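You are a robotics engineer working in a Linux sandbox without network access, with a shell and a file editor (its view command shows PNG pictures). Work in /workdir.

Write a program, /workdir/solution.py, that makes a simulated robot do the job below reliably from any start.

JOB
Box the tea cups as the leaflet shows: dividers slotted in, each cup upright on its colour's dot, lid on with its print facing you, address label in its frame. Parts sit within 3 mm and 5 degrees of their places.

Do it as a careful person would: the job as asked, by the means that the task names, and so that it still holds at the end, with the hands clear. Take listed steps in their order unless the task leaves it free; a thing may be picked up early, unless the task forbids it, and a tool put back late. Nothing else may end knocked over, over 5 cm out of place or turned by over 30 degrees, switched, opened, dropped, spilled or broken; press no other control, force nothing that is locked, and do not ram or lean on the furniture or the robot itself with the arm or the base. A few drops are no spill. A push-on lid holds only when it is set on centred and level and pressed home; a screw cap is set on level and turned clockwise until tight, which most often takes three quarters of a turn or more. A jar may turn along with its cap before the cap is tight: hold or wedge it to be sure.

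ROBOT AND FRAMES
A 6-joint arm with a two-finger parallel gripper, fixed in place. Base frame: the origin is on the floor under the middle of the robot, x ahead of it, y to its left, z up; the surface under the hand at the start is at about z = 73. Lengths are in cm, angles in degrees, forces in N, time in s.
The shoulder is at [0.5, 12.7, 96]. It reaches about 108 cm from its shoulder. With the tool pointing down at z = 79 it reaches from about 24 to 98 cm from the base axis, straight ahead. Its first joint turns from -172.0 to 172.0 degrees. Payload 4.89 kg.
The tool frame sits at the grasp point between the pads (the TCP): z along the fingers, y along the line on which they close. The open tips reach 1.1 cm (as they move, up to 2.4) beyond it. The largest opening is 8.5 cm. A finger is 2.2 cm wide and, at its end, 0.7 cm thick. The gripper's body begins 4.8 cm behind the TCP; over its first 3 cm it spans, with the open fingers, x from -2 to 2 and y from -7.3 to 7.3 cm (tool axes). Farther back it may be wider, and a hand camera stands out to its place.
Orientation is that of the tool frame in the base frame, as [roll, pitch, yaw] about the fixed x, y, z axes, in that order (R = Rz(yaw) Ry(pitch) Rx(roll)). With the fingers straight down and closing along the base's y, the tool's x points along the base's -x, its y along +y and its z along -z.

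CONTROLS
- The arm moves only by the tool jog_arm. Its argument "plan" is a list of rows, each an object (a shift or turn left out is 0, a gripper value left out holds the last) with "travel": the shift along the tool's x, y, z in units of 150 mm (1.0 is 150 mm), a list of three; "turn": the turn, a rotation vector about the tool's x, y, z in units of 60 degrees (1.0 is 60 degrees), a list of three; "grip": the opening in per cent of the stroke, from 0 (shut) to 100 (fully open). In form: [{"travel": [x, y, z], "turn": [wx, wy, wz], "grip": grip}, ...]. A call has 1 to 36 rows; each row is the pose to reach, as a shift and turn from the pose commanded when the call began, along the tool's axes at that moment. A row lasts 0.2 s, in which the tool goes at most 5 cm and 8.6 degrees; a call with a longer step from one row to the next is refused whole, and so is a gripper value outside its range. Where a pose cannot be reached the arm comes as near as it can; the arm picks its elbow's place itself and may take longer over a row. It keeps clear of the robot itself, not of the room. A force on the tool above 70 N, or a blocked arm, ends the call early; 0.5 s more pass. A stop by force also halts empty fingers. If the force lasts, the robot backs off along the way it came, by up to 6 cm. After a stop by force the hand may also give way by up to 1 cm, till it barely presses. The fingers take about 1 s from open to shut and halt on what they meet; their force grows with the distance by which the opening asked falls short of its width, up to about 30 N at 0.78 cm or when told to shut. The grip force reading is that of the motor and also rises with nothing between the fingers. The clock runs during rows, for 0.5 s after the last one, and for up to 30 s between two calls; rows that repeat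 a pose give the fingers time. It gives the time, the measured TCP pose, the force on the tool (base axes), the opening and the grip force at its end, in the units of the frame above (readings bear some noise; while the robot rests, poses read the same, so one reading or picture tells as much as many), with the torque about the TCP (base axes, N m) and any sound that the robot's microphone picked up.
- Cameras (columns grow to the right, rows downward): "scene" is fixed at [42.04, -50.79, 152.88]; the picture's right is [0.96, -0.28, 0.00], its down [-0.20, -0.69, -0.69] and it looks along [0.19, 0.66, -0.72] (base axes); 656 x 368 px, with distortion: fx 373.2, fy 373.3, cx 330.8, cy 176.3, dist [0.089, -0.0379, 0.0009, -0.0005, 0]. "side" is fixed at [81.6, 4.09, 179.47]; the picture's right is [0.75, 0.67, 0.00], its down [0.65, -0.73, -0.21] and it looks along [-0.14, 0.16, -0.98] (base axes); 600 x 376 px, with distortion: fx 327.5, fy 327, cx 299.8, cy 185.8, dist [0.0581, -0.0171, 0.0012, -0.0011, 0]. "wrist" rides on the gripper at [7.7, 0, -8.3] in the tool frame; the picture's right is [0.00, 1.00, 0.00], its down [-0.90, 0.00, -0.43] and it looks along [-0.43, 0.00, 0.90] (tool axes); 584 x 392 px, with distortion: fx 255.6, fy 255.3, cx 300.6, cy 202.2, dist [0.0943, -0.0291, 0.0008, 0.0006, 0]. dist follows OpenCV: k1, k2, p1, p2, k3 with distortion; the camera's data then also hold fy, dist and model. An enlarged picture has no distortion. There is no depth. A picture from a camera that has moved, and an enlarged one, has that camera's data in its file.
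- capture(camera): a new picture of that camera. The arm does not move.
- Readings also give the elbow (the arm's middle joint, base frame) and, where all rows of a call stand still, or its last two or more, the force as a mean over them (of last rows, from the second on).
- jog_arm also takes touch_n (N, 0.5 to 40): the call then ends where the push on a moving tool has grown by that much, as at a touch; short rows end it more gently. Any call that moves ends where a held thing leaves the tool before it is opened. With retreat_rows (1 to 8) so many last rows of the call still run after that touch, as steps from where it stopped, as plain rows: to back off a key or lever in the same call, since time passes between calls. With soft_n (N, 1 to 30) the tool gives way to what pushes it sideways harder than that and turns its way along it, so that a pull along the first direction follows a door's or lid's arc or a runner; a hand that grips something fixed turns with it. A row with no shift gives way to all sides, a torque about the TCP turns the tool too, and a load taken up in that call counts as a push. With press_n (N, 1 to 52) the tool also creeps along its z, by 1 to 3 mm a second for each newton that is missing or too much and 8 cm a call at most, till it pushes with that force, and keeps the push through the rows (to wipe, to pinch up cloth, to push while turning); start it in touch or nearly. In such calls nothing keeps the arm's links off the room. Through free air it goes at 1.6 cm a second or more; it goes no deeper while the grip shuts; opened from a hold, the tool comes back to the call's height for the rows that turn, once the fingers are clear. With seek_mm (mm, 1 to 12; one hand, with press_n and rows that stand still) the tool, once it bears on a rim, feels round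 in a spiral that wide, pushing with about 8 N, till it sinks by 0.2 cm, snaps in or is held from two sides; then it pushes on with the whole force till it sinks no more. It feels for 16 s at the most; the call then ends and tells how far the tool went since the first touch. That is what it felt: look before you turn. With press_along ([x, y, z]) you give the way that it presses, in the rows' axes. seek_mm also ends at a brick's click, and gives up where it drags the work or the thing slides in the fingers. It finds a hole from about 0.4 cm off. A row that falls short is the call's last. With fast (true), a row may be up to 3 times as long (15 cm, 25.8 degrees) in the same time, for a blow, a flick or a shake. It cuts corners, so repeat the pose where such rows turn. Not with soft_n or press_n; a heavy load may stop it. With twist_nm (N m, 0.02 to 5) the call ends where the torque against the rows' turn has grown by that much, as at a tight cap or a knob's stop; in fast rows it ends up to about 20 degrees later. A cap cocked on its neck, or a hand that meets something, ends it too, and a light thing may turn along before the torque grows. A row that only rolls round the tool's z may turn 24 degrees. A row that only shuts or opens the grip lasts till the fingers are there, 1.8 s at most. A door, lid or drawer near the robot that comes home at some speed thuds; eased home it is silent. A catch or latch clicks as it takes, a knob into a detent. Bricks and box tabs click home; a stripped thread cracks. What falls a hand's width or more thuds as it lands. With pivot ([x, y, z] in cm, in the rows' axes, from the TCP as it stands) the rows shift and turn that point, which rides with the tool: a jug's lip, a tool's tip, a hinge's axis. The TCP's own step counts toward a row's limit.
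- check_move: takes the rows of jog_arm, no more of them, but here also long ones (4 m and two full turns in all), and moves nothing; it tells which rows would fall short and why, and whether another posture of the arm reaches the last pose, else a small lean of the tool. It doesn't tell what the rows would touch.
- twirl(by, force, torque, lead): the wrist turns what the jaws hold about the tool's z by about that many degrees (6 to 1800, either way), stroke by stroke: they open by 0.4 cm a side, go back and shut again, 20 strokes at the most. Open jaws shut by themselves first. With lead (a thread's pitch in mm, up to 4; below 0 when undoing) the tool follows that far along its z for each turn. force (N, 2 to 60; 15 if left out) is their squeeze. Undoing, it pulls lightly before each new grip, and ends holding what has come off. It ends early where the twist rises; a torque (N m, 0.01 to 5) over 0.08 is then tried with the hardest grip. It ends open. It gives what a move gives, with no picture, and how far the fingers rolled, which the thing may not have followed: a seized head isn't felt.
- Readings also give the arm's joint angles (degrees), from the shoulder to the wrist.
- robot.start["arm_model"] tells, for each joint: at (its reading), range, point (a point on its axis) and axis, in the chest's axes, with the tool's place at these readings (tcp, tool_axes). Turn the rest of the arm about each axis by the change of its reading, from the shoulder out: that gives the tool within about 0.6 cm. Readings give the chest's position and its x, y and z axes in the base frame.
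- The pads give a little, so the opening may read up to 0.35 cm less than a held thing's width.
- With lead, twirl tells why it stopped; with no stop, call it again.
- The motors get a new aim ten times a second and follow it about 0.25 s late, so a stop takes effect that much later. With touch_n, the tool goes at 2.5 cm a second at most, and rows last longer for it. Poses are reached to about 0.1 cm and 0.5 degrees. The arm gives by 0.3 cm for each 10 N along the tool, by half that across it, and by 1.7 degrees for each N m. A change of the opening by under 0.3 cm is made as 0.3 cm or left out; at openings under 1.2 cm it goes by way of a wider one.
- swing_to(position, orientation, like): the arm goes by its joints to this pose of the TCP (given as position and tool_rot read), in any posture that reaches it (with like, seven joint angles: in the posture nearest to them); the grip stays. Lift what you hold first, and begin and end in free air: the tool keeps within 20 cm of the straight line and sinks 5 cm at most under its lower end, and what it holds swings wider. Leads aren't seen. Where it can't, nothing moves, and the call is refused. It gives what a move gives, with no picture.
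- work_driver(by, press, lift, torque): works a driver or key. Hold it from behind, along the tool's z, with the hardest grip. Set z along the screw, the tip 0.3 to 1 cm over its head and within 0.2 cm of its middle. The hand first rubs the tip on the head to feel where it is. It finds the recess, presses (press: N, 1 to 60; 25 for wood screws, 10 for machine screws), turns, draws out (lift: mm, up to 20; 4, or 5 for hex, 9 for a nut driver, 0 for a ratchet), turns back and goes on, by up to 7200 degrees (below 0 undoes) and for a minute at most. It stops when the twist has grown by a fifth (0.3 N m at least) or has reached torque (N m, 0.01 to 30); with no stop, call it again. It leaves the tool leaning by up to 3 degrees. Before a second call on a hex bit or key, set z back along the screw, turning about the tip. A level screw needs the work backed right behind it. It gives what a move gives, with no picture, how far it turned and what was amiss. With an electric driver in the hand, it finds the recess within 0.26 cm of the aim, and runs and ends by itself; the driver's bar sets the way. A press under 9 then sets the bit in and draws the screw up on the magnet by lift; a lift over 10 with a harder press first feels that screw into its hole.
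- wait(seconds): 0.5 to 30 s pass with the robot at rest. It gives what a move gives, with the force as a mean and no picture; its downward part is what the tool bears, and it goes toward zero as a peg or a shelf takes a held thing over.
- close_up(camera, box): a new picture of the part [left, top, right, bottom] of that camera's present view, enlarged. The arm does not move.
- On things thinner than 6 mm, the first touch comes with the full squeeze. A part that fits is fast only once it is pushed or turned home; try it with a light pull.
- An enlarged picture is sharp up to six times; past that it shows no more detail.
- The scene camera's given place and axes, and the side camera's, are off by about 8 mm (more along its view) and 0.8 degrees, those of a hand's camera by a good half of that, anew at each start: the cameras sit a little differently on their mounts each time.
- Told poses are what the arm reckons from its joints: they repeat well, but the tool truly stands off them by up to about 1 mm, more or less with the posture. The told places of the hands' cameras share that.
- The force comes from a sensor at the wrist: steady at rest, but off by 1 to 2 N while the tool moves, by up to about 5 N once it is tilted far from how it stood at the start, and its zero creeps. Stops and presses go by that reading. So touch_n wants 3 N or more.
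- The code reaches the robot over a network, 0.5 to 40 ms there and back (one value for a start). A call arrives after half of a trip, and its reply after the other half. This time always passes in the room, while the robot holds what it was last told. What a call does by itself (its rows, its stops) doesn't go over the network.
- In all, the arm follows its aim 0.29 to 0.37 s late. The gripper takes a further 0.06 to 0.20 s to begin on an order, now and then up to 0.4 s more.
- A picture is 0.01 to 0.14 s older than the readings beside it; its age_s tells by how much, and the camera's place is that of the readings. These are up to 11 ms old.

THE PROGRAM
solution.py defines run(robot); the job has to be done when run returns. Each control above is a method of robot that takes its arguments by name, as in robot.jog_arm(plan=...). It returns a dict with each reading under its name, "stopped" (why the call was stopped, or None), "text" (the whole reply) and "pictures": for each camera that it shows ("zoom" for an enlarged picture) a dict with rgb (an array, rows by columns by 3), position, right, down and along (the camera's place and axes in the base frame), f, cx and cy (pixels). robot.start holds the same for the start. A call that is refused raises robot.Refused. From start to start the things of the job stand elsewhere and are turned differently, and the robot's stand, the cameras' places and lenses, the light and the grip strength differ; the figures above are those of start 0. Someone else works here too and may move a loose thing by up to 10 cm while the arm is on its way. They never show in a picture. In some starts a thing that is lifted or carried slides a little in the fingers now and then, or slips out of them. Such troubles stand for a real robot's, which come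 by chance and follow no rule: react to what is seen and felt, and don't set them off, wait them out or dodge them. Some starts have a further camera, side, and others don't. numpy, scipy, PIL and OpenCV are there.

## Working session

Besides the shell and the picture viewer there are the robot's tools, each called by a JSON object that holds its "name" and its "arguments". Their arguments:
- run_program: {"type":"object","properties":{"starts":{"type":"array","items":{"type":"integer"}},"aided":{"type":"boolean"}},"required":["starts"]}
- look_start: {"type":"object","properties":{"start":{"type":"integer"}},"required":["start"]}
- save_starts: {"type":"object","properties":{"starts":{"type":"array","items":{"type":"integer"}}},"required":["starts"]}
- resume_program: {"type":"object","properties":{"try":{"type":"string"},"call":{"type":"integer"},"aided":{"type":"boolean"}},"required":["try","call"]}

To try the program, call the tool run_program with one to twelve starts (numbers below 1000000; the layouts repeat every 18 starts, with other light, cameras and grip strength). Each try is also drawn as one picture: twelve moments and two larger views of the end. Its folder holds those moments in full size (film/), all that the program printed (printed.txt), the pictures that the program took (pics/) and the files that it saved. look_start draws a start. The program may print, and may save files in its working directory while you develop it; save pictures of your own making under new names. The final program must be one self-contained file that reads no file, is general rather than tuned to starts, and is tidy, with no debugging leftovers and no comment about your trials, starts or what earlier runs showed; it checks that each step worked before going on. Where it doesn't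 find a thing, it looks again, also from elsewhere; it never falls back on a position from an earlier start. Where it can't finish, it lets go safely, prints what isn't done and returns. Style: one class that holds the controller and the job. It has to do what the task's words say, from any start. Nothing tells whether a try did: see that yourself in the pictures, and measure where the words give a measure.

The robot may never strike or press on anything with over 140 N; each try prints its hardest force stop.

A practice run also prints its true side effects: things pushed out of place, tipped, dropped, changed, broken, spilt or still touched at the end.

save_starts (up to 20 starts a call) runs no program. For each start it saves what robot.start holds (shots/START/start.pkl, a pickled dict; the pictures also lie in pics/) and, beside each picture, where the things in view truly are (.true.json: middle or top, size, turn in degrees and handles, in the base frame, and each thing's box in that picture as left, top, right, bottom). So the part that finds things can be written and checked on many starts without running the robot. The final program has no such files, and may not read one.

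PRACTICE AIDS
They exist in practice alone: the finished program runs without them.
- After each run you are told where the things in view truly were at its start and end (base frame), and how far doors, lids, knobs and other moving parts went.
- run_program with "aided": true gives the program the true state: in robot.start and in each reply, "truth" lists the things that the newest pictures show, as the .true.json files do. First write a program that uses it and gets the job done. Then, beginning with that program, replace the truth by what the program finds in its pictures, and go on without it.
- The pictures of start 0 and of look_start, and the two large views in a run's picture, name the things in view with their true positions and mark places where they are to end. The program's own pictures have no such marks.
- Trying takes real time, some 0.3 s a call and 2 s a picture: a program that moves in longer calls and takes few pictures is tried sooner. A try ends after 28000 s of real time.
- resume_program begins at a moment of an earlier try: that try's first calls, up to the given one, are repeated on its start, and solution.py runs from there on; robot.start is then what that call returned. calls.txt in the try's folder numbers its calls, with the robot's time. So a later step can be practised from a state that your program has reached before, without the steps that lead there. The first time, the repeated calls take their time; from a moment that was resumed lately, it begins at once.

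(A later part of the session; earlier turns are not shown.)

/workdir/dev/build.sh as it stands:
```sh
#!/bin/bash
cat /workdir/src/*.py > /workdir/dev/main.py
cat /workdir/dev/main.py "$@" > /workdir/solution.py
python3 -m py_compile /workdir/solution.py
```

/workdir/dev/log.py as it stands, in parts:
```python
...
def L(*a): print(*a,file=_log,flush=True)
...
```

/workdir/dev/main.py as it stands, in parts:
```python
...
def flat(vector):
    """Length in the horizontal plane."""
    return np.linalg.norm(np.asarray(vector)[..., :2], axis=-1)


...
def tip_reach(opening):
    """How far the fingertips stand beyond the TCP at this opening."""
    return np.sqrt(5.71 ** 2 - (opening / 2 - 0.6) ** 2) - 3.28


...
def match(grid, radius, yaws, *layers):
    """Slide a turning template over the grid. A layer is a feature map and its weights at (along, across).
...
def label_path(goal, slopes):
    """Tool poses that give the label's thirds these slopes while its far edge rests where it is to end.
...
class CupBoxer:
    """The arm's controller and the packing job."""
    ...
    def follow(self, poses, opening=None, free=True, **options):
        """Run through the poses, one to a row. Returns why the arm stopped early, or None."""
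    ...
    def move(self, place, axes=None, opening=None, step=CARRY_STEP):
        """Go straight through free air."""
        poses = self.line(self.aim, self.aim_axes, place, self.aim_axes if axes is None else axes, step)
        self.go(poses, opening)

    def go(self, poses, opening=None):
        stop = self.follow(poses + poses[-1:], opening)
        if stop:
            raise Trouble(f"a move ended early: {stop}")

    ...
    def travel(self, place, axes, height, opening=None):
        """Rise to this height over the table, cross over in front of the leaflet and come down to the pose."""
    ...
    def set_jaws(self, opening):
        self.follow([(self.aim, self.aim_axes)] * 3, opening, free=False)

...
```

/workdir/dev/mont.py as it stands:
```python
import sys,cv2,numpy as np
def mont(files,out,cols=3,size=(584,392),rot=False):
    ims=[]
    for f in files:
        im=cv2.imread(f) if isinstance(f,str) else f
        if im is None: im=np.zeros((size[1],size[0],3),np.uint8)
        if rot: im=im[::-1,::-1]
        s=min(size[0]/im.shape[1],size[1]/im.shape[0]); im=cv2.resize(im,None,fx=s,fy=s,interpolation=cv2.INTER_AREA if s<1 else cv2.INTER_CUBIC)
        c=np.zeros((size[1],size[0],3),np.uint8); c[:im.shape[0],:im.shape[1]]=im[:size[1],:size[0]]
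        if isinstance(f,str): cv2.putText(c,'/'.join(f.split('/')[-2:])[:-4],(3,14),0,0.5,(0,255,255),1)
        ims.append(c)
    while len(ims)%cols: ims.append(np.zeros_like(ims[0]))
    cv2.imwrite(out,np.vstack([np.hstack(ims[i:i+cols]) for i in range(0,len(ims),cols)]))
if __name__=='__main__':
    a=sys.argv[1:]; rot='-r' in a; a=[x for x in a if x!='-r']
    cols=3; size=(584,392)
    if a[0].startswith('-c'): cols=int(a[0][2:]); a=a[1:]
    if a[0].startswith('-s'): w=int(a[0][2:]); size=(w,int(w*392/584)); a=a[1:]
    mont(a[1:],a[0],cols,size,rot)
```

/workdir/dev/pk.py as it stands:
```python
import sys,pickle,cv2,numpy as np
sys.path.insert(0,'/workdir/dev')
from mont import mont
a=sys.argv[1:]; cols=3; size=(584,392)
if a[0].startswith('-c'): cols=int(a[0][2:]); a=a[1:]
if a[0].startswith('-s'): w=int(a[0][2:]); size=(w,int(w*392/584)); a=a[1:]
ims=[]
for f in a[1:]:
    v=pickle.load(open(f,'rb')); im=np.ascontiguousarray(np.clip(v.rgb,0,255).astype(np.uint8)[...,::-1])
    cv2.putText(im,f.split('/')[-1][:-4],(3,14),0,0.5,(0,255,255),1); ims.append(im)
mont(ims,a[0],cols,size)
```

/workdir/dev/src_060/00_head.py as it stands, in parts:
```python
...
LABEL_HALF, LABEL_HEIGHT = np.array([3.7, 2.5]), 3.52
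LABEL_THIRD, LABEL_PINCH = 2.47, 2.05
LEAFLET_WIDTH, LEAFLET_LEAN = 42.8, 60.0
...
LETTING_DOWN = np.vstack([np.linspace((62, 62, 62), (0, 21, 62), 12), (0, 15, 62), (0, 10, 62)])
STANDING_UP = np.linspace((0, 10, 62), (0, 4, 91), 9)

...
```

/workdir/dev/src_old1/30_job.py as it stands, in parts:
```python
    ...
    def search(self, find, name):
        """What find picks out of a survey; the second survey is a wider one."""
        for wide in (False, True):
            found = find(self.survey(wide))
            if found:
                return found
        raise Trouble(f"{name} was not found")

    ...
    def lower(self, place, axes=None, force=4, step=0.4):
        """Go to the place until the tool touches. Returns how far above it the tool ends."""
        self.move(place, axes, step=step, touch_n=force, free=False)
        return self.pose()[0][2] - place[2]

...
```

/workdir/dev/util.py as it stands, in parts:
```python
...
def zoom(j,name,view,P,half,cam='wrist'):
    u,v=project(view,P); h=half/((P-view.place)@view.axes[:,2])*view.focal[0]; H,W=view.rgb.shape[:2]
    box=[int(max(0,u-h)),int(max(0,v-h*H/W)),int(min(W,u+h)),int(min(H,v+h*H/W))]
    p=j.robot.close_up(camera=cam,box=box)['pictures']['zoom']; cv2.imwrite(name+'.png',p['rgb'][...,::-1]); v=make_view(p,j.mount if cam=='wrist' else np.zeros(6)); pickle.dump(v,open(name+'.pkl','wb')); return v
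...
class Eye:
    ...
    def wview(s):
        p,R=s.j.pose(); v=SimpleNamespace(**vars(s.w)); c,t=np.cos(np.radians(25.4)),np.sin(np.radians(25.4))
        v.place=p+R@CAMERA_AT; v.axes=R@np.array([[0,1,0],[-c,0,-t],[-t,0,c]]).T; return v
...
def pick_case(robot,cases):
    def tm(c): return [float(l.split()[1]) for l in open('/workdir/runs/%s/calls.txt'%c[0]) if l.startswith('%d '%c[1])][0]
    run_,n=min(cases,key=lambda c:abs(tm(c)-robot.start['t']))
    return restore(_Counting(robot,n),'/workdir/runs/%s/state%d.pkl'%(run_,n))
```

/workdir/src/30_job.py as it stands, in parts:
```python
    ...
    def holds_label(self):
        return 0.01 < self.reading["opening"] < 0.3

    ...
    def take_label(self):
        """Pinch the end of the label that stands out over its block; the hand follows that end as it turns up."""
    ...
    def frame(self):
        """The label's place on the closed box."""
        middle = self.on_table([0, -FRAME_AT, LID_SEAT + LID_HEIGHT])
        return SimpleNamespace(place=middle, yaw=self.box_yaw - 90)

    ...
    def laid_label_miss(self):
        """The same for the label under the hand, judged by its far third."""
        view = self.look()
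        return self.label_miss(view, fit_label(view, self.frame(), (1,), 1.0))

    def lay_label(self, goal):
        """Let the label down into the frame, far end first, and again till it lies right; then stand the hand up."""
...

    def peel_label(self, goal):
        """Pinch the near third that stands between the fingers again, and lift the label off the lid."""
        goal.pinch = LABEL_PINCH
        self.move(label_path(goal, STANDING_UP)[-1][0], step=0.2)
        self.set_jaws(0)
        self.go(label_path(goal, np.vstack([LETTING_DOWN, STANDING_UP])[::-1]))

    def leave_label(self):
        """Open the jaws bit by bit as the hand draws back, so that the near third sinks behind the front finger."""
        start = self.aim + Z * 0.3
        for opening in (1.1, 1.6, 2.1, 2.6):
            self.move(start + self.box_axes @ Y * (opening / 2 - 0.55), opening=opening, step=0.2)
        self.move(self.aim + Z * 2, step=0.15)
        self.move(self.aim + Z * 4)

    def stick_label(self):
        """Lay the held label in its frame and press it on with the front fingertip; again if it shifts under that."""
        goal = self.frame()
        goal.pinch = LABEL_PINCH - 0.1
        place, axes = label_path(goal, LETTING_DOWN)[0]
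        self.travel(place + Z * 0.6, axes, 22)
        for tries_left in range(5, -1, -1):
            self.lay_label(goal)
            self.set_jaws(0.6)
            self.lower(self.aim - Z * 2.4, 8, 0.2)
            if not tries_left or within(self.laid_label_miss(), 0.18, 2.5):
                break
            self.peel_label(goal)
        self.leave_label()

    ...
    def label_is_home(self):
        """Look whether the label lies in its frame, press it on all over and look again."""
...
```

View /workdir/runs/067_start66/film.png

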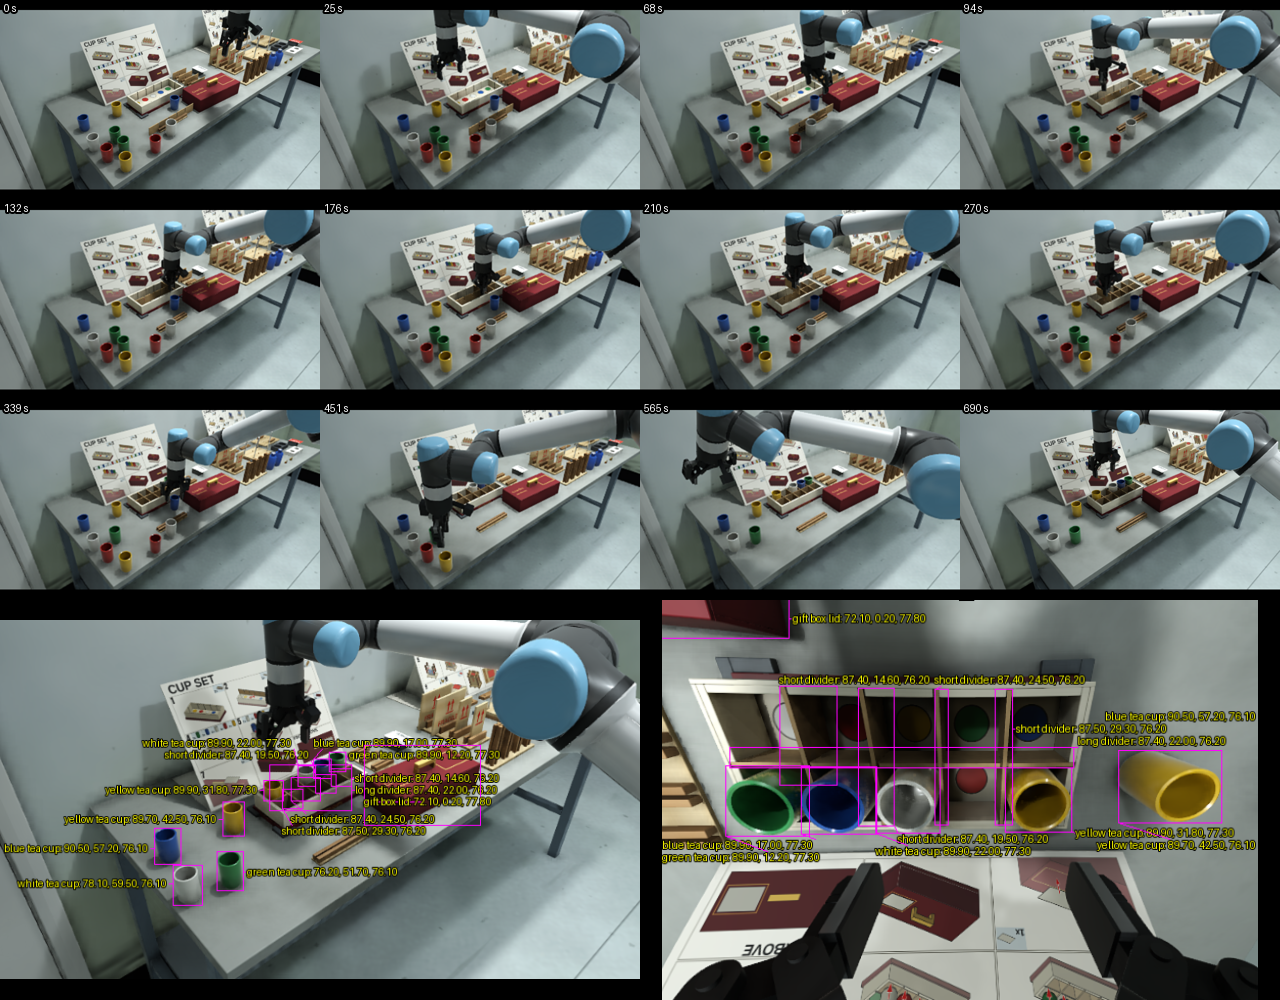

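```bash
cd /workdir && grep -H "left the tool" runs/0{33,37,38,45,60,67}_*/log.txt | sed 's/runs\///; s/\/log.txt://; s/F \[.*\] o/o/; s/the held thing.*measured one//' | cut -c1-150 | head -50; echo; grep -H "heard" runs/0{33,37,38,45,60,67}_*/log.txt | sed 's/runs\///; s/\/log.txt://' | awk '{print $1,$2,$(NF-1),$NF}' | tr '\n' ';'; echo; sed -n '183,186p' runs/067_start66/calls.txt | cut -c1-200; grep -h "^< take_cup" -B1 runs/067_start{66,67,68}/log.txt | grep "#" | awk '{print $(NF-1), $NF}' | tr '\n' ';'
```

```text
033_start18    #148 t 307.0 25  [63.07, 8.72, 88.48] [180.0, 0.2, 152.7] o 0.0 20.3 stopped in row 12: 
033_start24    #165 t 326.4 36  [62.99, 40.18, 87.67] [179.7, 0.0, 135.3] o 1.65 1.3 stopped in row 9: 
033_start24    #666 t 1386.6 7  [70.33, -23.0, 81.57] [-135.7, 0.4, -84.9] o 0.0 22.2 stopped in row 3: 
033_start24!! take_label a move ended early: stopped in row 3: 
033_start24!! stick_label a move ended early: stopped in row 3: 
033_start24    #691 t 1436.3 7  [68.67, -23.19, 78.68] [-139.5, 2.0, -86.4] o 0.0 21.3 stopped in row 3: 
033_start24!! take_label a move ended early: stopped in row 3: 
033_start24!! stick_label a move ended early: stopped in row 3: 
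037_start34    #58 t 114.8 31  [70.31, 4.59, 84.84] [-179.7, 0.0, 179.7] o 0.0 23.4 stopped in row 30: 
037_start37    #285 t 578.8 36  [75.37, 55.99, 86.02] [179.9, -0.3, 135.1] o 1.92 0.9 stopped in row 8: 
037_start37    #314 t 630.0 19  [87.36, 50.4, 85.41] [-180.0, 10.3, -135.3] o 0.92 1.1 stopped in row 7: 
037_start37    #404 t 822.8 28  [77.07, 51.88, 88.62] [179.8, 0.1, 134.8] o 0.0 1.1 stopped in row 12: 
037_start38    #180 t 365.1 36  [77.37, 0.41, 85.22] [-179.9, -0.1, 134.9] o 0.0 13.4 stopped in row 7: 
037_start38    #360 t 720.2 32  [69.23, -1.33, 82.01] [-179.8, 50.2, -155.0] o 0.67 1.2 stopped in row 7: 
037_start41    #42 t 69.9 31  [50.0, 33.0, 83.38] [-179.9, -0.2, -89.7] o 0.0 26.2 stopped in row 6: 
038_start47    #92 t 202.5 36  [72.41, -4.9, 82.89] [180.0, 0.0, 90.1] o 0.0 19.1 stopped in row 6: 
038_start51    #204 t 427.2 26  [94.42, 48.19, 83.64] [180.0, 25.0, -145.0] o 0.0 13.3 stopped in row 6: 
038_start51    #273 t 562.9 36  [77.69, 36.67, 83.36] [179.7, 0.0, 134.8] o 1.06 1.6 stopped in row 5: 
045_start56    #88 t 174.9 32  [71.99, -49.84, 83.27] [-180.0, 0.0, 89.9] o 0.0 26.8 stopped in row 6: 
045_start57    #208 t 446.0 36  [55.35, 44.41, 88.46] [180.0, 0.1, 134.7] o 1.85 0.6 stopped in row 12: 
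045_start61    #75 t 151.9 32  [67.91, 2.87, 86.38] [-179.7, 0.0, 103.1] o 0.0 19.2 stopped in row 12: 
045_start61    #285 t 606.7 36  [74.39, 48.63, 88.53] [179.9, -0.2, 135.1] o 0.55 0.8 stopped in row 17: 
045_start61    #346 t 730.1 35  [73.09, 54.97, 84.13] [179.8, 0.1, 134.8] o 0.0 12.1 stopped in row 6: 
045_start62    #92 t 197.2 36  [87.02, -14.69, 83.13] [179.9, -0.1, 90.2] o 0.0 35.7 stopped in row 6: 
045_start62    #303 t 642.0 36  [69.38, -15.44, 87.18] [179.4, -0.2, 97.9] o 0.0 34.6 stopped in row 5: 
060_start110    #222 t 490.8 32  [80.08, -9.54, 83.9] [-179.9, 0.3, -149.9] o 1.12 1.5 stopped in row 5: 
060_start121    #42 t 80.0 31  [67.12, 30.62, 86.54] [179.7, 0.0, -90.0] o 0.0 26.7 stopped in row 17: 
060_start167    #199 t 440.1 36  [69.26, 37.94, 88.61] [179.6, -0.2, 135.2] o 0.04 0.9 stopped in row 19: 
060_start167    #267 t 586.1 3  [90.05, 52.74, 78.61] [152.8, 26.9, 112.1] o 4.02 32.8 stopped in row 1: 
060_start171    #73 t 157.5 32  [71.96, -4.73, 83.51] [179.8, 0.2, 89.8] o 0.0 16.2 stopped in row 6: 
060_start171    #99 t 214.8 36  [71.8, -4.55, 82.51] [179.9, -0.1, 90.1] o 0.0 17.2 stopped in row 5: 
067_start171    #58 t 115.9 31  [80.98, -4.81, 82.58] [180.0, 0.0, 89.7] o 0.0 16.8 stopped in row 5: 
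067_start66    #183 t 396.1 36  [62.72, 43.21, 85.39] [179.9, 0.0, 135.3] o 0.96 0.8 stopped in row 7: 
067_start66    #226 t 490.4 36  [70.47, 58.44, 86.77] [179.9, 0.3, 135.3] o 0.68 0.9 stopped in row 9: 
067_start68    #240 t 525.1 34  [85.84, 43.71, 86.04] [179.9, 0.2, 135.2] o 0.89 1.6 stopped in row 8: 
067_start68    #321 t 697.8 33  [88.16, 49.64, 81.53] [-179.9, 15.2, -111.1] o 0.35 1.5 stopped in row 6: 

067_start66 #184 heard: crash;067_start66 #227 heard: crash;
183 396.1 s jog_arm
184 397.4 s jog_arm
185 399.1 s jog_arm
186 402.3 s jog_arm
4.04 37.5;4.0 37.9;4.2 37.8;4.2 37.4;4.08 37.8;4.12 37.7;4.08 20.0;4.19 20.6;4.16 20.4;4.13 20.6;4.16 20.5;4.19 20.6;4.16 21.3;4.19 21.1;4.16 20.5;4.16 21.5;4.13 20.7;4.16 20.3;4.21 31.4;4.21 31.8;4.08 30.9;4.21 30.8;4.05 31.8;4.21 30.9;4.08 32.3;4.21 31.4;4.08 31.0;4.16 31.0;4.16 31.2;4.13 30.8;4.21 31.4;4.21 31.1;4.21 31.4;4.16 30.7;
```

```bash
cd /workdir && cat > dev/sl.py <<'EOF'
import re,glob,sys,numpy as np
for p in sys.argv[1:]:
  for f in sorted(glob.glob('/workdir/runs/%s*/log.txt'%p)):
    ls=open(f).read().split('\n')
    for i,l in enumerate(ls):
        m=re.match(r'!! put_cup a (\w+) cup slipped',l)
        if not m: continue
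        k=max(j for j in range(i) if ls[j].startswith('< take_cup'))
        at=np.array(eval(re.search(r'place=(\[.*?\])',ls[k]).group(1))); force=ls[k-1].split()[-1]
        st=[x for x in ls[k:i] if 'left the tool' in x]; z=re.search(r'\[(.*?)\]',st[0]).group(1) if st else ''
        s=next(j for j in range(i,len(ls)) if ls[j].startswith('   < {'))
        cs=[]
        while ls[s].startswith('   < '):
            if 'colour='+m.group(1) in ls[s]:
                cs.append((np.array(eval(re.search(r'place=(\[.*?\])',ls[s]).group(1))),eval(re.search(r'axis=(\[.*?\])',ls[s]).group(1))))
            s+=1
        c=min(cs,key=lambda c:np.linalg.norm(c[0]-at)) if cs else None
        print(f.split('/')[3],force,'from',at,'stop',z,'->',c and (np.round(c[0]-at,1),c[1]))
EOF
python3 dev/sl.py 033 037 038 045 060 067
```

```text
033_start18 29.4 from [61.72  8.85 79.05] stop 63.07, 8.72, 88.48 -> (array([-0.8,  8.8, -4.2]), [-0.39, 0.92, -0.01])
033_start24 29.3 from [63.06 40.19 79.19] stop 62.99, 40.18, 87.67 -> (array([-5.2, -8.1, -4.2]), [-0.52, -0.85, 0.01])
037_start37 34.9 from [75.43 56.   79.18] stop 75.37, 55.99, 86.02 -> (array([ 4.7,  7.5, -4.4]), [0.48, 0.87, -0.0])
037_start37 35.1 from [87.43 50.53 79.18] stop 87.36, 50.4, 85.41 -> (array([-7.9,  5.5, -4.4]), [-0.66, 0.75, -0.05])
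037_start37 34.7 from [76.92 52.95 79.18] stop 77.07, 51.88, 88.62 -> (array([-0.,  0.,  0.]), [0.0, 0.0, 1.0])
037_start38 30.6 from [77.36  0.45 79.08] stop 77.37, 0.41, 85.22 -> (array([-8.7, -2.1, -4.2]), [-0.91, -0.43, 0.01])
037_start38 30.6 from [68.59 -1.63 74.95] stop 69.23, -1.33, 82.01 -> (array([-3. , -1.1, -0.1]), [-0.93, -0.37, 0.01])
038_start51 20.5 from [94.81 48.55 79.19] stop 94.42, 48.19, 83.64 -> (array([-0.2, -0.4,  0. ]), [0.0, 0.0, 1.0])
038_start51 20.7 from [77.69 36.67 79.19] stop 77.69, 36.67, 83.36 -> (array([0.1, 0.2, 0. ]), [0.0, 0.0, 1.0])
045_start57 25.7 from [54.62 45.26 79.06] stop 55.35, 44.41, 88.46 -> (array([ 4.9,  9.7, -4. ]), [0.69, 0.72, 0.05])
045_start61 23.5 from [76.14 55.06 79.13] stop 74.39, 48.63, 88.53 -> (array([ 2.2,  4.9, -4.3]), [0.37, 0.93, -0.01])
045_start61 24.2 from [73.09 55.02 79.13] stop 73.09, 54.97, 84.13 -> (array([ 0. , -0.1,  0. ]), [0.0, 0.0, 1.0])
060_start110 43.7 from [80.09 -9.62 79.13] stop 80.08, -9.54, 83.9 -> (array([ 0. , -0.1,  0. ]), [0.0, 0.0, 1.0])
060_start167 32.2 from [71.03 46.55 79.15] stop 69.26, 37.94, 88.61 -> (array([-4.5,  7.8, -4.2]), [-0.2, 0.98, -0.0])
067_start66 37.4 from [62.75 43.23 79.12] stop 62.72, 43.21, 85.39 -> (array([ 7.7, 15.2,  0. ]), [0.0, 0.0, 1.0])
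067_start66 37.7 from [70.47 58.46 79.12] stop 70.47, 58.44, 86.77 -> None
067_start68 31.4 from [85.9  43.69 79.19] stop 85.84, 43.71, 86.04 -> (array([ 3.1,  8.1, -4.2]), [0.35, 0.94, -0.02])
067_start68 31.4 from [88.97 51.74 75.  ] stop 88.16, 49.64, 81.53 -> (array([ 0.8,  1.9, -0.1]), [0.37, 0.93, -0.01])
```

```bash
cd /workdir && python3 - <<'EOF'
p='src/30_job.py'; s=open(p).read()
a=s.index('    def leave_label(self):'); b=s.index('    def stick_label(self):')
s=s[:a]+'''    def leave_label(self):
        """Open the jaws bit by bit with the front fingertip resting on the label, till the near third sinks flat."""
        def fingertip(opening):
            return self.aim_axes @ [0, -opening / 2, tip_reach(opening)]

        rest = self.aim + fingertip(LABEL_PLAY) - Z * 0.08
        for opening in np.arange(LABEL_PLAY, 3.1, 0.4):
            self.follow([(rest - fingertip(opening), self.aim_axes)] * 3, opening, free=False)
        self.move(self.aim + Z * 1.5, step=0.3)
        self.move(self.aim + Z * 4)

'''+s[b:]
s=s.replace("self.set_jaws(0.6)","self.set_jaws(LABEL_PLAY)")
open(p,'w').write(s)
p='src/00_head.py'; s=open(p).read()
s=s.replace("LABEL_THIRD, LABEL_PINCH = 2.47, 2.05","LABEL_THIRD, LABEL_PINCH, LABEL_PLAY = 2.47, 2.05, 0.6")
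s=s.replace("np.linspace((0, 10, 62), (0, 4, 91), 9)","np.linspace((0, 10, 62), (0, 4, 102), 12)")
open(p,'w').write(s)
EOF
cat > dev/l10.py <<'EOF'
CASES=[('060_start187',298),('060_start167',345),('060_start157',310),('060_start171',371)]
def run(robot):
    j=pick_case(robot,CASES)
    e=Eye(j)
    P=j.frame().place+[0,1.5,0.7]
    def m(tag):
        miss=j.laid_label_miss()
        print(tag,miss and (miss[0][:2].round(2).tolist(),round(float(miss[1]),1)),j.reading['opening'],j.reading['position'],j.reading.get('mean force',j.reading['ft_force']))
        zoom(j,tag+'w',e.wview(),P,6)
    def leave():
        m('a')
        def fingertip(opening):
            return j.aim_axes @ [0, -opening / 2, tip_reach(opening)]
        rest = j.aim + fingertip(LABEL_PLAY) - Z * 0.08
        for opening in np.arange(LABEL_PLAY, 3.1, 0.4):
            j.follow([(rest - fingertip(opening), j.aim_axes)] * 3, opening, free=False); m('b%.1f'%opening)
        j.move(j.aim + Z * 1.5, step=0.3); m('c')
        j.move(j.aim + Z * 4)
    CupBoxer.leave_label=lambda s: leave()
    j.take_label()
    j.stick_label()
    print(j.label_is_home())
EOF
dev/build.sh dev/log.py dev/util.py dev/l10.py
```

```text
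(no output)
```

{"name": "resume_program", "arguments": {"try": "060_start171", "call": 371}}

```text
start 171: the program crashed; ended at 881 s after 38 calls; force stops 0; side effects: none; picture: runs/068_start171/film.png
truly, at the start (base frame, cm): long divider middle [55.0, 23.0, 75.5], turned -90.0 degrees; short divider middle [67.5, -7.0, 75.5], turned -90.0 degrees; short divider middle [72.0, -7.0, 75.5], turned -90.0 degrees; short divider middle [76.5, -7.0, 75.5], turned -90.0 degrees; short divider middle [81.0, -7.0, 75.5], turned -90.0 degrees; blue tea cup middle [60.3, 38.1, 76.1], turned -29.0 degrees; green tea cup middle [70.0, 45.4, 76.1], turned -101.0 degrees; yellow tea cup middle [50.2, 51.5, 76.1], turned -130.0 degrees; red tea cup middle [48.7, 42.9, 76.1], turned 105.0 degrees; white tea cup middle [78.1, 48.7, 76.1], turned 99.0 degrees; yellow tea cup middle [78.5, 39.0, 76.1], turned 132.0 degrees; red tea cup middle [64.3, 55.8, 76.1], turned 40.0 degrees; white tea cup middle [94.4, 47.0, 76.1], turned 145.0 degrees; blue tea cup middle [61.7, 28.9, 76.1], turned -38.0 degrees; green tea cup middle [62.8, 47.0, 76.1], turned 101.0 degrees; gift box lid middle [56.1, -6.4, 77.8], turned -94.0 degrees
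truly, at the end (base frame, cm): gift box lid middle [72.6, 17.2, 79.0], turned -90.0 degrees; white address label middle [72.7, 6.9, 81.0], turned -88.0 degrees; gift box middle [72.6, 17.1, 75.6], turned -90.0 degrees; cup set leaflet middle [93.8, 17.9, 86.3], turned -88.0 degrees; grooved post middle [53.5, -29.0, 79.5], turned -90.0 degrees
!! lay_label #409 the label is not in the fingers
Traceback (most recent call last):
  File "solution.py", line 1620, in run
    j.stick_label()
    ~~~~~~~~~~~~~^^
  File "solution.py", line 1537, in g
    try: out=f(s,*a,**k)
             ~^^^^^^^^^^
  File "solution.py", line 1429, in stick_label
    self.lay_label(goal)
    ~~~~~~~~~~~~~~^^^^^^
  File "solution.py", line 1537, in g
    try: out=f(s,*a,**k)
             ~^^^^^^^^^^
  File "solution.py", line 1391, in lay_label
    raise Trouble("the label is not in the fingers")
<run_path>.Trouble: the label is not in the fingers
```

```bash
cd /workdir && d=$(ls -d runs/* | tail -1); python3 dev/mont.py -c4 -s400 v/m.png $d/[ab]*w.png; grep "< label_miss\|> peel" $d/log.txt | tr '\n' ' '
```

```text
< label_miss [[0.02, -0.13, 0.0] -0.17] < label_miss [[0.15, 0.04, 0.0] -1.83] < label_miss [[0.07, 0.01, 0.0] -0.06] < label_miss [[0.17, -0.08, 0.0] 1.19] > peel_label {place=[72.58, 8.58, 81.07] yaw=-88.64 pinch=1.78} #397 < label_miss [[-0.07, -0.04, 0.0] 1.07] < label_miss [[0.27, -0.02, 0.0] 1.75] > peel_label {place=[72.58, 8.58, 81.07] yaw=-88.64 pinch=2.05} #406 [ WARN:0@0.010] global loadsave.cpp:275 findDecoder imread_('runs/068_start171/[ab]*w.png'): can't open/read file: check file path/integrity
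```

View /workdir/v/m.png

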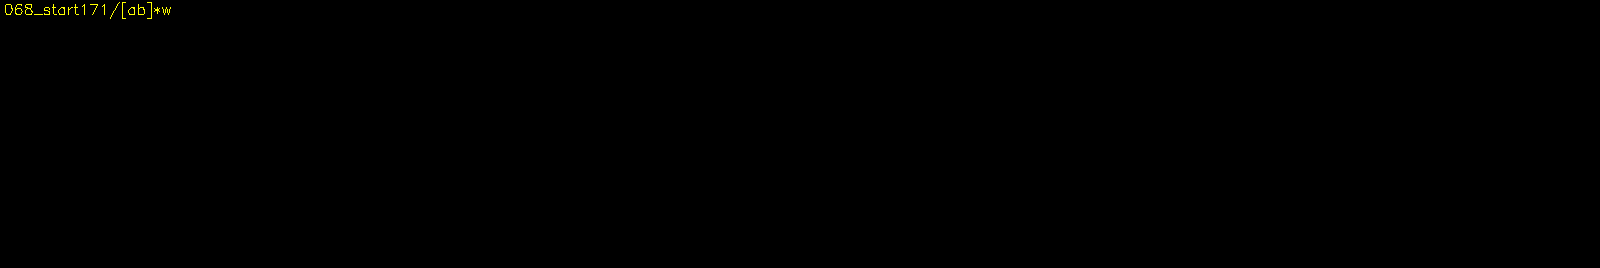

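```bash
cd /workdir && d=runs/068_start171; sed -n '/#39[34] t/,$p' $d/log.txt | grep -v "fit_l\|> label_miss" | cut -c1-160; python3 dev/pk.py -c3 -s500 v/m.png $d/v397* $d/v402* $d/v406*; sed -n '/> stick_label/,$p' runs/067_start171/log.txt | grep "< label_miss\|peel\|< lower" | cut -c1-80 | tr '\n' ' '
```

```text
    #394 t 849.1 13  [72.59, 9.15, 84.19] [167.9, -0.1, -178.7] F [0.0, 1.3, 0.3] M [-0.1, 0.0, 0.0] o 0.04 13.0 
    #395 t 850.4 3  [72.59, 9.15, 84.21] [168.0, -0.1, -178.7] F [-0.08, 0.73, 0.23] M [-0.15, -0.02, 0.01] o 0.5 0.0 
> lower [72.57, 9.16, 81.85] 8 0.20 #395
    #396 t 852.5 13 {'touch_n': 8} [72.61, 9.11, 83.55] [168.0, -0.1, -178.7] F [-0.2, 0.5, 1.4] M [-0.12, -0.05, 0.04] o 0.5 0.0 stopped in row 8: the force on
< lower 1.70
  look laid_label_miss #397
< label_miss [[0.17, -0.08, 0.0] 1.19]
> peel_label {place=[72.58, 8.58, 81.07] yaw=-88.64 pinch=1.78} #397
    #398 t 854.0 4  [72.53, 9.24, 83.9] [168.0, -0.1, -178.7] F [0.0, 0.5, -0.3] M [-0.08, -0.03, 0.0] o 0.5 0.2 
    #399 t 855.5 3  [72.54, 9.23, 83.9] [168.0, -0.1, -178.7] F [0.27, -0.05, -0.26] M [-0.06, -0.02, -0.01] o 0.04 12.9 
    #400 t 861.6 27  [72.56, 8.51, 87.89] [-152.0, 0.1, -178.7] F [0.7, 0.9, -0.7] M [-0.22, 0.11, -0.03] o 0.04 13.8 
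> lay_label {place=[72.58, 8.58, 81.07] yaw=-88.64 pinch=2.05} #400
    #401 t 865.2 15  [72.47, 11.13, 83.9] [-152.0, 0.1, -178.8] F [0.5, 0.7, 0.1] M [-0.13, 0.06, -0.01] o 0.04 13.3 
  look laid_label_miss #402
< label_miss [[-0.07, -0.04, 0.0] 1.07]
    #403 t 868.5 13  [72.54, 9.25, 84.01] [168.0, 0.5, -178.6] F [0.1, 0.3, -0.4] M [-0.04, -0.03, 0.01] o 0.04 13.2 
    #404 t 870.5 3  [72.54, 9.25, 84.02] [167.8, 0.0, -178.6] F [0.31, 0.35, -0.19] M [-0.06, 0.0, 0.01] o 0.61 0.1 
> lower [72.56, 9.23, 81.6] 8 0.20 #404
    #405 t 872.3 13 {'touch_n': 8} [72.56, 9.18, 83.54] [167.8, 0.0, -178.6] F [0.1, 0.5, 1.3] M [-0.09, -0.01, 0.01] o 0.61 0.0 stopped in row 6: the force on 
< lower 1.94
  look laid_label_miss #406
< label_miss [[0.27, -0.02, 0.0] 1.75]
> peel_label {place=[72.58, 8.58, 81.07] yaw=-88.64 pinch=2.05} #406
    #407 t 873.8 4  [72.51, 9.32, 83.89] [167.8, 0.0, -178.6] F [0.1, 0.2, -0.4] M [-0.05, -0.04, 0.0] o 0.61 0.0 
    #408 t 875.2 3  [72.51, 9.32, 83.89] [167.8, 0.0, -178.6] F [0.18, 0.25, -0.43] M [-0.05, -0.01, 0.01] o 0.0 16.3 
    #409 t 881.3 27  [72.54, 8.59, 87.9] [-151.9, 0.3, -178.6] F [-0.1, 1.0, -0.7] M [-0.21, 0.02, 0.02] o 0.0 17.1 
> lay_label {place=[72.58, 8.58, 81.07] yaw=-88.64 pinch=2.05} #409
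!! lay_label the label is not in the fingers
!! stick_label the label is not in the fingers
< label_miss [[-0.06, 0.01, 0.0] -1.65] < label_miss [[0.03, -0.13, 0.0] 0.72] < label_miss [[0.04, 0.12, 0.0] -0.57] < lower 1.70 < label_miss [[0.24, 0.02, 0.0] 0.29] > peel_label {place=[72.61, 8.57, 81.08] yaw=-89.35 pinch=1.98} #379 < label_miss [[0.1, 0.04, 0.0] 0.58] < lower 1.76 < label_miss [[0.27, 0.02, 0.0] 0.47] > peel_label {place=[72.61, 8.57, 81.08] yaw=-89.35 pinch=2.05} #388 < label_miss [[0.24, -0.03, 0.0] 0.85] < label_miss [[0.2, 0.02, 0.0] -1.32] < label_miss [[0.09, -0.01, 0.0] -0.45] < lower 1.32 < label_miss [[0.26, -0.13, 0.0] 1.19] > peel_label {place=[72.62, 8.57, 81.08] yaw=-89.02 pinch=1.61} #403 < label_miss [[0.18, -0.08, 0.0] 0.85] < label_miss [[0.23, 0.03, 0.0] -0.98] < label_miss [[0.12, -0.11, 0.0] 0.78] < label_miss [[0.04, -0.06, 0.0] 0.59] < lower 1.21 < label_miss [[0.14, -0.01, 0.0] 0.83] < label_miss [[0.11, 0.03, 0.0] 0.52] < lower 0.70 < lower 0.73 < lower 0.73 < lower 0.73 < lower 0.72 < lower 0.73 < label_miss [[0.11, 0.03, 0.0] 0.55] 
```

View /workdir/v/m.png

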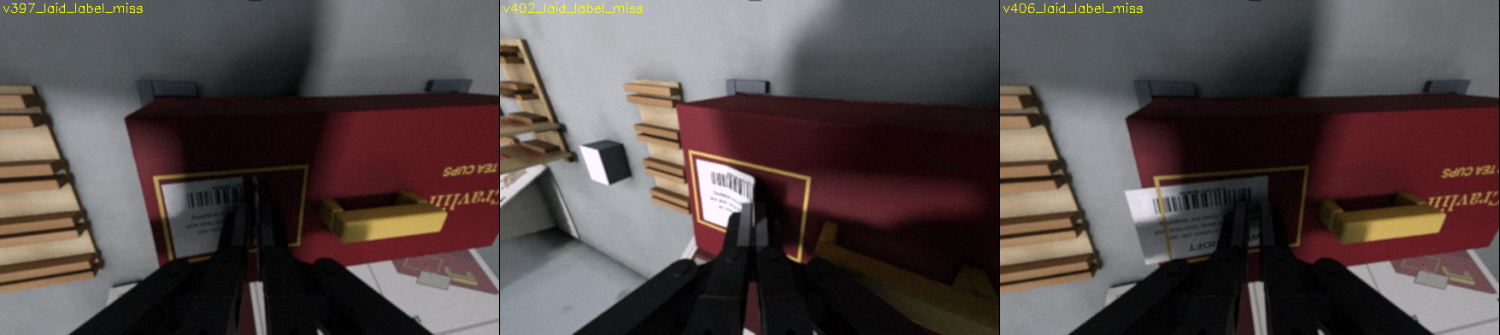

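```bash
cd /workdir && cat > dev/g1.py <<'EOF'
def run(robot):
    robot=robot
    def call(rows):
        t=call.t; r=robot.jog_arm(plan=rows); call.t=r['t']; return '%.1f:%.2f'%(r['t']-t,r['opening'])
    call.t=robot.start['t']
    g=lambda w:{'grip':100*w/8.5}
    for name,rows in (('1row .6',[g(.6)]),('3row .6',[g(.6),{},{}]),('1row .4',[g(.4)]),('move .6',[dict(g(.6),travel=[0,0,0.01]),{'travel':[0,0,0.0]}]),('1row 1.2',[g(1.2)])):
        out=[]
        for k in range(10):
            call([g(0)]); call([{}]); a=call(rows); b=call([{}])
            out.append(a+'>'+b[4:])
        print(name,' '.join(out))
    for k in range(3):
        call([g(0)]); call([g(.6)])
        print([call([g(w)]) for w in (1.0,1.4,1.8,2.2,2.6,3.0)])
EOF
dev/build.sh dev/g1.py
```

```text
(no output)
```

{"name": "run_program", "arguments": {"starts": [171]}}

```text
start 171: the program ran to its end; ended at 237 s after 224 calls; force stops 0; side effects: none; picture: runs/069_start171/film.png
truly, at the start (base frame, cm): long divider middle [55.0, 23.0, 75.5], turned -90.0 degrees; short divider middle [67.5, -7.0, 75.5], turned -90.0 degrees; short divider middle [72.0, -7.0, 75.5], turned -90.0 degrees; short divider middle [76.5, -7.0, 75.5], turned -90.0 degrees; short divider middle [81.0, -7.0, 75.5], turned -90.0 degrees; blue tea cup middle [60.3, 38.1, 76.1], turned -29.0 degrees; green tea cup middle [70.0, 45.4, 76.1], turned -101.0 degrees; yellow tea cup middle [50.2, 51.5, 76.1], turned -130.0 degrees; red tea cup middle [48.7, 42.9, 76.1], turned 105.0 degrees; white tea cup middle [78.1, 48.7, 76.1], turned 99.0 degrees; yellow tea cup middle [78.5, 39.0, 76.1], turned 132.0 degrees; red tea cup middle [64.3, 55.8, 76.1], turned 40.0 degrees; white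 tea cup middle [94.4, 47.0, 76.1], turned 145.0 degrees; blue tea cup middle [61.7, 28.9, 76.1], turned -38.0 degrees; green tea cup middle [62.8, 47.0, 76.1], turned 101.0 degrees; gift box lid middle [56.1, -6.4, 77.8], turned -94.0 degrees
truly, at the end (base frame, cm): long divider middle [55.0, 23.0, 75.5], turned -90.0 degrees; short divider middle [67.5, -7.0, 75.5], turned -90.0 degrees; short divider middle [72.0, -7.0, 75.5], turned -90.0 degrees; short divider middle [76.5, -7.0, 75.5], turned -90.0 degrees; short divider middle [81.0, -7.0, 75.5], turned -90.0 degrees; blue tea cup middle [60.3, 38.1, 76.1], turned -29.0 degrees; green tea cup middle [70.0, 45.4, 76.1], turned -101.0 degrees; yellow tea cup middle [50.2, 51.5, 76.1], turned -130.0 degrees; red tea cup middle [48.7, 42.9, 76.1], turned 105.0 degrees; white tea cup middle [78.1, 48.7, 76.1], turned 99.0 degrees; yellow tea cup middle [78.5, 39.0, 76.1], turned 132.0 degrees; red tea cup middle [64.3, 55.8, 76.1], turned 40.0 degrees; white tea cup middle [94.4, 47.0, 76.1], turned 145.0 degrees; blue tea cup middle [61.7, 28.9, 76.1], turned -38.0 degrees; green tea cup middle [62.8, 47.0, 76.1], turned 101.0 degrees; gift box lid middle [56.1, -6.4, 77.8], turned -94.0 degrees
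1row .6 1.1:0.61>0.61 1.0:0.61>0.61 1.3:0.61>0.61 1.0:0.61>0.61 1.1:0.61>0.61 1.2:0.61>0.61 1.3:0.61>0.61 1.2:0.61>0.61 1.0:0.61>0.61 1.1:0.61>0.61
3row .6 1.4:0.61>0.61 1.7:0.61>0.61 1.4:0.61>0.61 1.5:0.61>0.61 1.4:0.61>0.61 1.5:0.61>0.61 1.6:0.61>0.61 1.4:0.61>0.61 1.5:0.61>0.61 1.4:0.61>0.61
1row .4 1.7:0.40>0.40 1.0:0.40>0.40 1.1:0.40>0.40 1.8:0.40>0.40 1.7:0.40>0.40 1.1:0.40>0.40 1.7:0.40>0.40 1.0:0.40>0.40 1.0:0.40>0.40 1.7:0.40>0.40
move .6 1.1:0.61>0.61 1.0:0.61>0.61 1.1:0.61>0.61 1.8:0.61>0.61 1.8:0.61>0.61 1.7:0.61>0.61 1.7:0.61>0.61 1.7:0.61>0.61 1.7:0.61>0.61 1.1:0.61>0.61
1row 1.2 1.3:1.19>1.19 1.3:1.19>1.19 1.1:1.19>1.19 1.0:1.19>1.19 1.3:1.19>1.19 1.2:1.19>1.19 1.3:1.19>1.19 1.0:1.19>1.19 1.3:1.19>1.19 1.3:1.19>1.19
['1.1:1.01', '1.0:1.40', '1.1:1.80', '1.0:2.20', '1.1:2.59', '1.1:2.99']
['1.1:1.01', '0.9:1.40', '1.0:1.80', '1.1:2.20', '1.4:2.59', '1.1:2.99']
['1.1:1.01', '1.0:1.40', '1.1:1.80', '1.1:2.20', '1.0:2.59', '1.1:2.99']
```

```bash
cd /workdir && cat > dev/g1.py <<'EOF'
def run(robot):
    def call(rows):
        t=call.t; r=robot.jog_arm(plan=rows); call.t=r['t']; return '%.1f:%.2f'%(r['t']-t,r['opening'])
    call.t=robot.start['t']
    g=lambda w:{'grip':100*w/8.5}
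    for w in (0.5,0.7,0.8,0.9,1.0):
      for name,rows in (('1row',[g(w)]),('3row',[g(w),{},{}]),('move',[dict(g(w),travel=[0,0,0.01]),{'travel':[0,0,0.0]}])):
        out=[]
        for k in range(10):
            call([g(0)]); a=call(rows)
            out.append(a[:3])
        print(w,name,' '.join(out),a)
EOF
dev/build.sh dev/g1.py
```

```text
(no output)
```

{"name": "resume_program", "arguments": {"try": "069_start171", "call": 2}}

```text
start 171: the program ran to its end; ended at 370 s after 300 calls; force stops 0; side effects: none; picture: runs/070_start171/film.png
truly, at the start (base frame, cm): long divider middle [55.0, 23.0, 75.5], turned -90.0 degrees; short divider middle [67.5, -7.0, 75.5], turned -90.0 degrees; short divider middle [72.0, -7.0, 75.5], turned -90.0 degrees; short divider middle [76.5, -7.0, 75.5], turned -90.0 degrees; short divider middle [81.0, -7.0, 75.5], turned -90.0 degrees; blue tea cup middle [60.3, 38.1, 76.1], turned -29.0 degrees; green tea cup middle [70.0, 45.4, 76.1], turned -101.0 degrees; yellow tea cup middle [50.2, 51.5, 76.1], turned -130.0 degrees; red tea cup middle [48.7, 42.9, 76.1], turned 105.0 degrees; white tea cup middle [78.1, 48.7, 76.1], turned 99.0 degrees; yellow tea cup middle [78.5, 39.0, 76.1], turned 132.0 degrees; red tea cup middle [64.3, 55.8, 76.1], turned 40.0 degrees; white tea cup middle [94.4, 47.0, 76.1], turned 145.0 degrees; blue tea cup middle [61.7, 28.9, 76.1], turned -38.0 degrees; green tea cup middle [62.8, 47.0, 76.1], turned 101.0 degrees; gift box lid middle [56.1, -6.4, 77.8], turned -94.0 degrees
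truly, at the end (base frame, cm): long divider middle [55.0, 23.0, 75.5], turned -90.0 degrees; short divider middle [67.5, -7.0, 75.5], turned -90.0 degrees; short divider middle [72.0, -7.0, 75.5], turned -90.0 degrees; short divider middle [76.5, -7.0, 75.5], turned -90.0 degrees; short divider middle [81.0, -7.0, 75.5], turned -90.0 degrees; blue tea cup middle [60.3, 38.1, 76.1], turned -29.0 degrees; green tea cup middle [70.0, 45.4, 76.1], turned -101.0 degrees; yellow tea cup middle [50.2, 51.5, 76.1], turned -130.0 degrees; red tea cup middle [48.7, 42.9, 76.1], turned 105.0 degrees; white tea cup middle [78.1, 48.7, 76.1], turned 99.0 degrees; yellow tea cup middle [78.5, 39.0, 76.1], turned 132.0 degrees; red tea cup middle [64.3, 55.8, 76.1], turned 40.0 degrees; white tea cup middle [94.4, 47.0, 76.1], turned 145.0 degrees; blue tea cup middle [61.7, 28.9, 76.1], turned -38.0 degrees; green tea cup middle [62.8, 47.0, 76.1], turned 101.0 degrees; gift box lid middle [56.1, -6.4, 77.8], turned -94.0 degrees
0.5 1row 1.3 1.7 1.1 1.1 1.1 1.2 1.0 1.3 1.1 1.1 1.1:0.61
0.5 3row 1.4 1.5 1.5 1.5 1.5 1.4 1.7 1.5 1.5 1.4 1.4:0.61
0.5 move 1.1 1.1 1.1 1.8 1.1 1.0 1.0 1.1 1.7 1.0 1.0:0.61
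0.7 1row 1.3 1.3 1.1 1.0 1.5 1.3 1.7 1.7 1.0 1.1 1.1:0.79
0.7 3row 1.5 1.4 1.4 1.5 1.5 1.5 1.4 1.4 1.7 1.5 1.5:0.79
0.7 move 1.8 1.7 1.1 1.7 1.0 1.1 1.7 1.7 1.7 1.1 1.1:0.79
0.8 1row 1.7 1.3 1.0 1.0 1.3 1.3 1.8 1.1 1.1 1.0 1.0:0.79
0.8 3row 1.5 1.7 1.7 1.4 1.4 1.5 1.5 1.5 1.4 1.5 1.5:0.79
0.8 move 1.7 1.0 1.1 1.7 1.1 1.7 1.0 1.7 1.0 1.7 1.7:0.79
0.9 1row 1.0 1.1 1.1 1.3 1.2 1.0 1.1 1.1 1.0 1.0 1.0:1.01
0.9 3row 1.7 1.5 1.5 1.4 1.4 1.7 1.7 1.5 1.4 1.5 1.5:1.01
0.9 move 1.1 1.1 1.7 1.1 1.1 1.0 1.1 1.1 1.1 1.0 1.0:1.01
1.0 1row 1.1 1.3 1.1 1.2 1.0 1.3 1.3 1.3 1.0 1.2 1.2:1.01
1.0 3row 1.7 1.7 1.7 1.4 1.7 1.7 1.5 1.6 1.4 1.7 1.7:1.01
1.0 move 1.1 1.0 1.0 1.0 1.1 1.1 1.0 1.0 1.1 1.1 1.1:1.01
```

```bash
cd /workdir && python3 - <<'EOF'
p='src/30_job.py'; s=open(p).read()
a=s.index('    def peel_label(self, goal):'); b=s.index('    def leave_label(self):')
s=s[:a]+'''    def pin_label(self):
        """Set the label's fold down on the lid, loosen the jaws and slide the front fingertip down onto the label."""
        self.lower(self.aim - Z, 4, 0.1)
        self.follow([(self.aim - Z * 0.15, self.aim_axes)] * 3, LABEL_PLAY, free=False)
        self.lower(self.aim - Z * 2.4, 8, 0.2)

    def peel_label(self, goal):
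        """Pinch the near third that stands between the fingers again, and lift the label off the lid."""
        goal.pinch = LABEL_PINCH
        self.move(label_path(goal, [(0, 0, STANDING_UP[-1, 2])])[0][0], step=0.2)
        self.set_jaws(0)
        self.go(label_path(goal, np.vstack([LETTING_DOWN, STANDING_UP])[::-1]))

'''+s[b:]
s=s.replace('''            self.set_jaws(LABEL_PLAY)
            self.lower(self.aim - Z * 2.4, 8, 0.2)
''','''            self.pin_label()
''')
open(p,'w').write(s)
p='src/00_head.py'; s=open(p).read()
s=s.replace("2.47, 2.05, 0.6","2.47, 2.05, 1.0")
open(p,'w').write(s)
EOF
cat > dev/l9.py <<'EOF'
CASES=[('060_start187',298),('060_start167',345),('060_start157',310),('060_start171',371)]
def run(robot):
    j=pick_case(robot,CASES)
    e=Eye(j)
    P=j.frame().place+[0,0.5,0.7]
    def m(tag):
        miss=j.laid_label_miss()
        L('###',tag,miss and (miss[0][:2].round(2).tolist(),round(float(miss[1]),1)),j.reading['opening'],j.reading['position'],j.reading.get('mean force',j.reading['ft_force']))
        return miss
    j.take_label()
    goal=j.frame(); goal.pinch=LABEL_PINCH-0.1
    place, axes = label_path(goal, LETTING_DOWN)[0]
    j.travel(place + Z * 0.6, axes, 22)
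    for k in range(16):
        if not j.holds_label(): break
        j.lay_label(goal)
        j.lower(j.aim - Z, 4, 0.1); m('a%d'%k)
        j.follow([(j.aim - Z * 0.15, j.aim_axes)] * 3, LABEL_PLAY, free=False)
        j.lower(j.aim - Z * 2.4, 8, 0.2); c=m('c%d'%k)
        zoom(j,'d%02dw'%k,e.wview(),P,6)
        if k<15: j.peel_label(goal)
    else:
        j.leave_label(); print(j.label_is_home())
EOF
dev/build.sh dev/log.py dev/util.py dev/l9.py
```

```text
(no output)
```

{"name": "resume_program", "arguments": {"try": "060_start171", "call": 371}}

```text
start 171: the program ran to its end; ended at 1342 s after 284 calls; force stops 0; side effects: none; picture: runs/071_start171/film.png
truly, at the start (base frame, cm): long divider middle [55.0, 23.0, 75.5], turned -90.0 degrees; short divider middle [67.5, -7.0, 75.5], turned -90.0 degrees; short divider middle [72.0, -7.0, 75.5], turned -90.0 degrees; short divider middle [76.5, -7.0, 75.5], turned -90.0 degrees; short divider middle [81.0, -7.0, 75.5], turned -90.0 degrees; blue tea cup middle [60.3, 38.1, 76.1], turned -29.0 degrees; green tea cup middle [70.0, 45.4, 76.1], turned -101.0 degrees; yellow tea cup middle [50.2, 51.5, 76.1], turned -130.0 degrees; red tea cup middle [48.7, 42.9, 76.1], turned 105.0 degrees; white tea cup middle [78.1, 48.7, 76.1], turned 99.0 degrees; yellow tea cup middle [78.5, 39.0, 76.1], turned 132.0 degrees; red tea cup middle [64.3, 55.8, 76.1], turned 40.0 degrees; white tea cup middle [94.4, 47.0, 76.1], turned 145.0 degrees; blue tea cup middle [61.7, 28.9, 76.1], turned -38.0 degrees; green tea cup middle [62.8, 47.0, 76.1], turned 101.0 degrees; gift box lid middle [56.1, -6.4, 77.8], turned -94.0 degrees
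truly, at the end (base frame, cm): gift box lid middle [72.6, 17.0, 79.0], turned -90.0 degrees; white address label middle [72.7, 8.7, 81.0], turned -89.0 degrees; gift box middle [72.5, 17.0, 75.6], turned -90.0 degrees; cup set leaflet middle [93.8, 17.9, 86.3], turned -88.0 degrees; grooved post middle [53.5, -29.0, 79.5], turned -90.0 degrees
True
```

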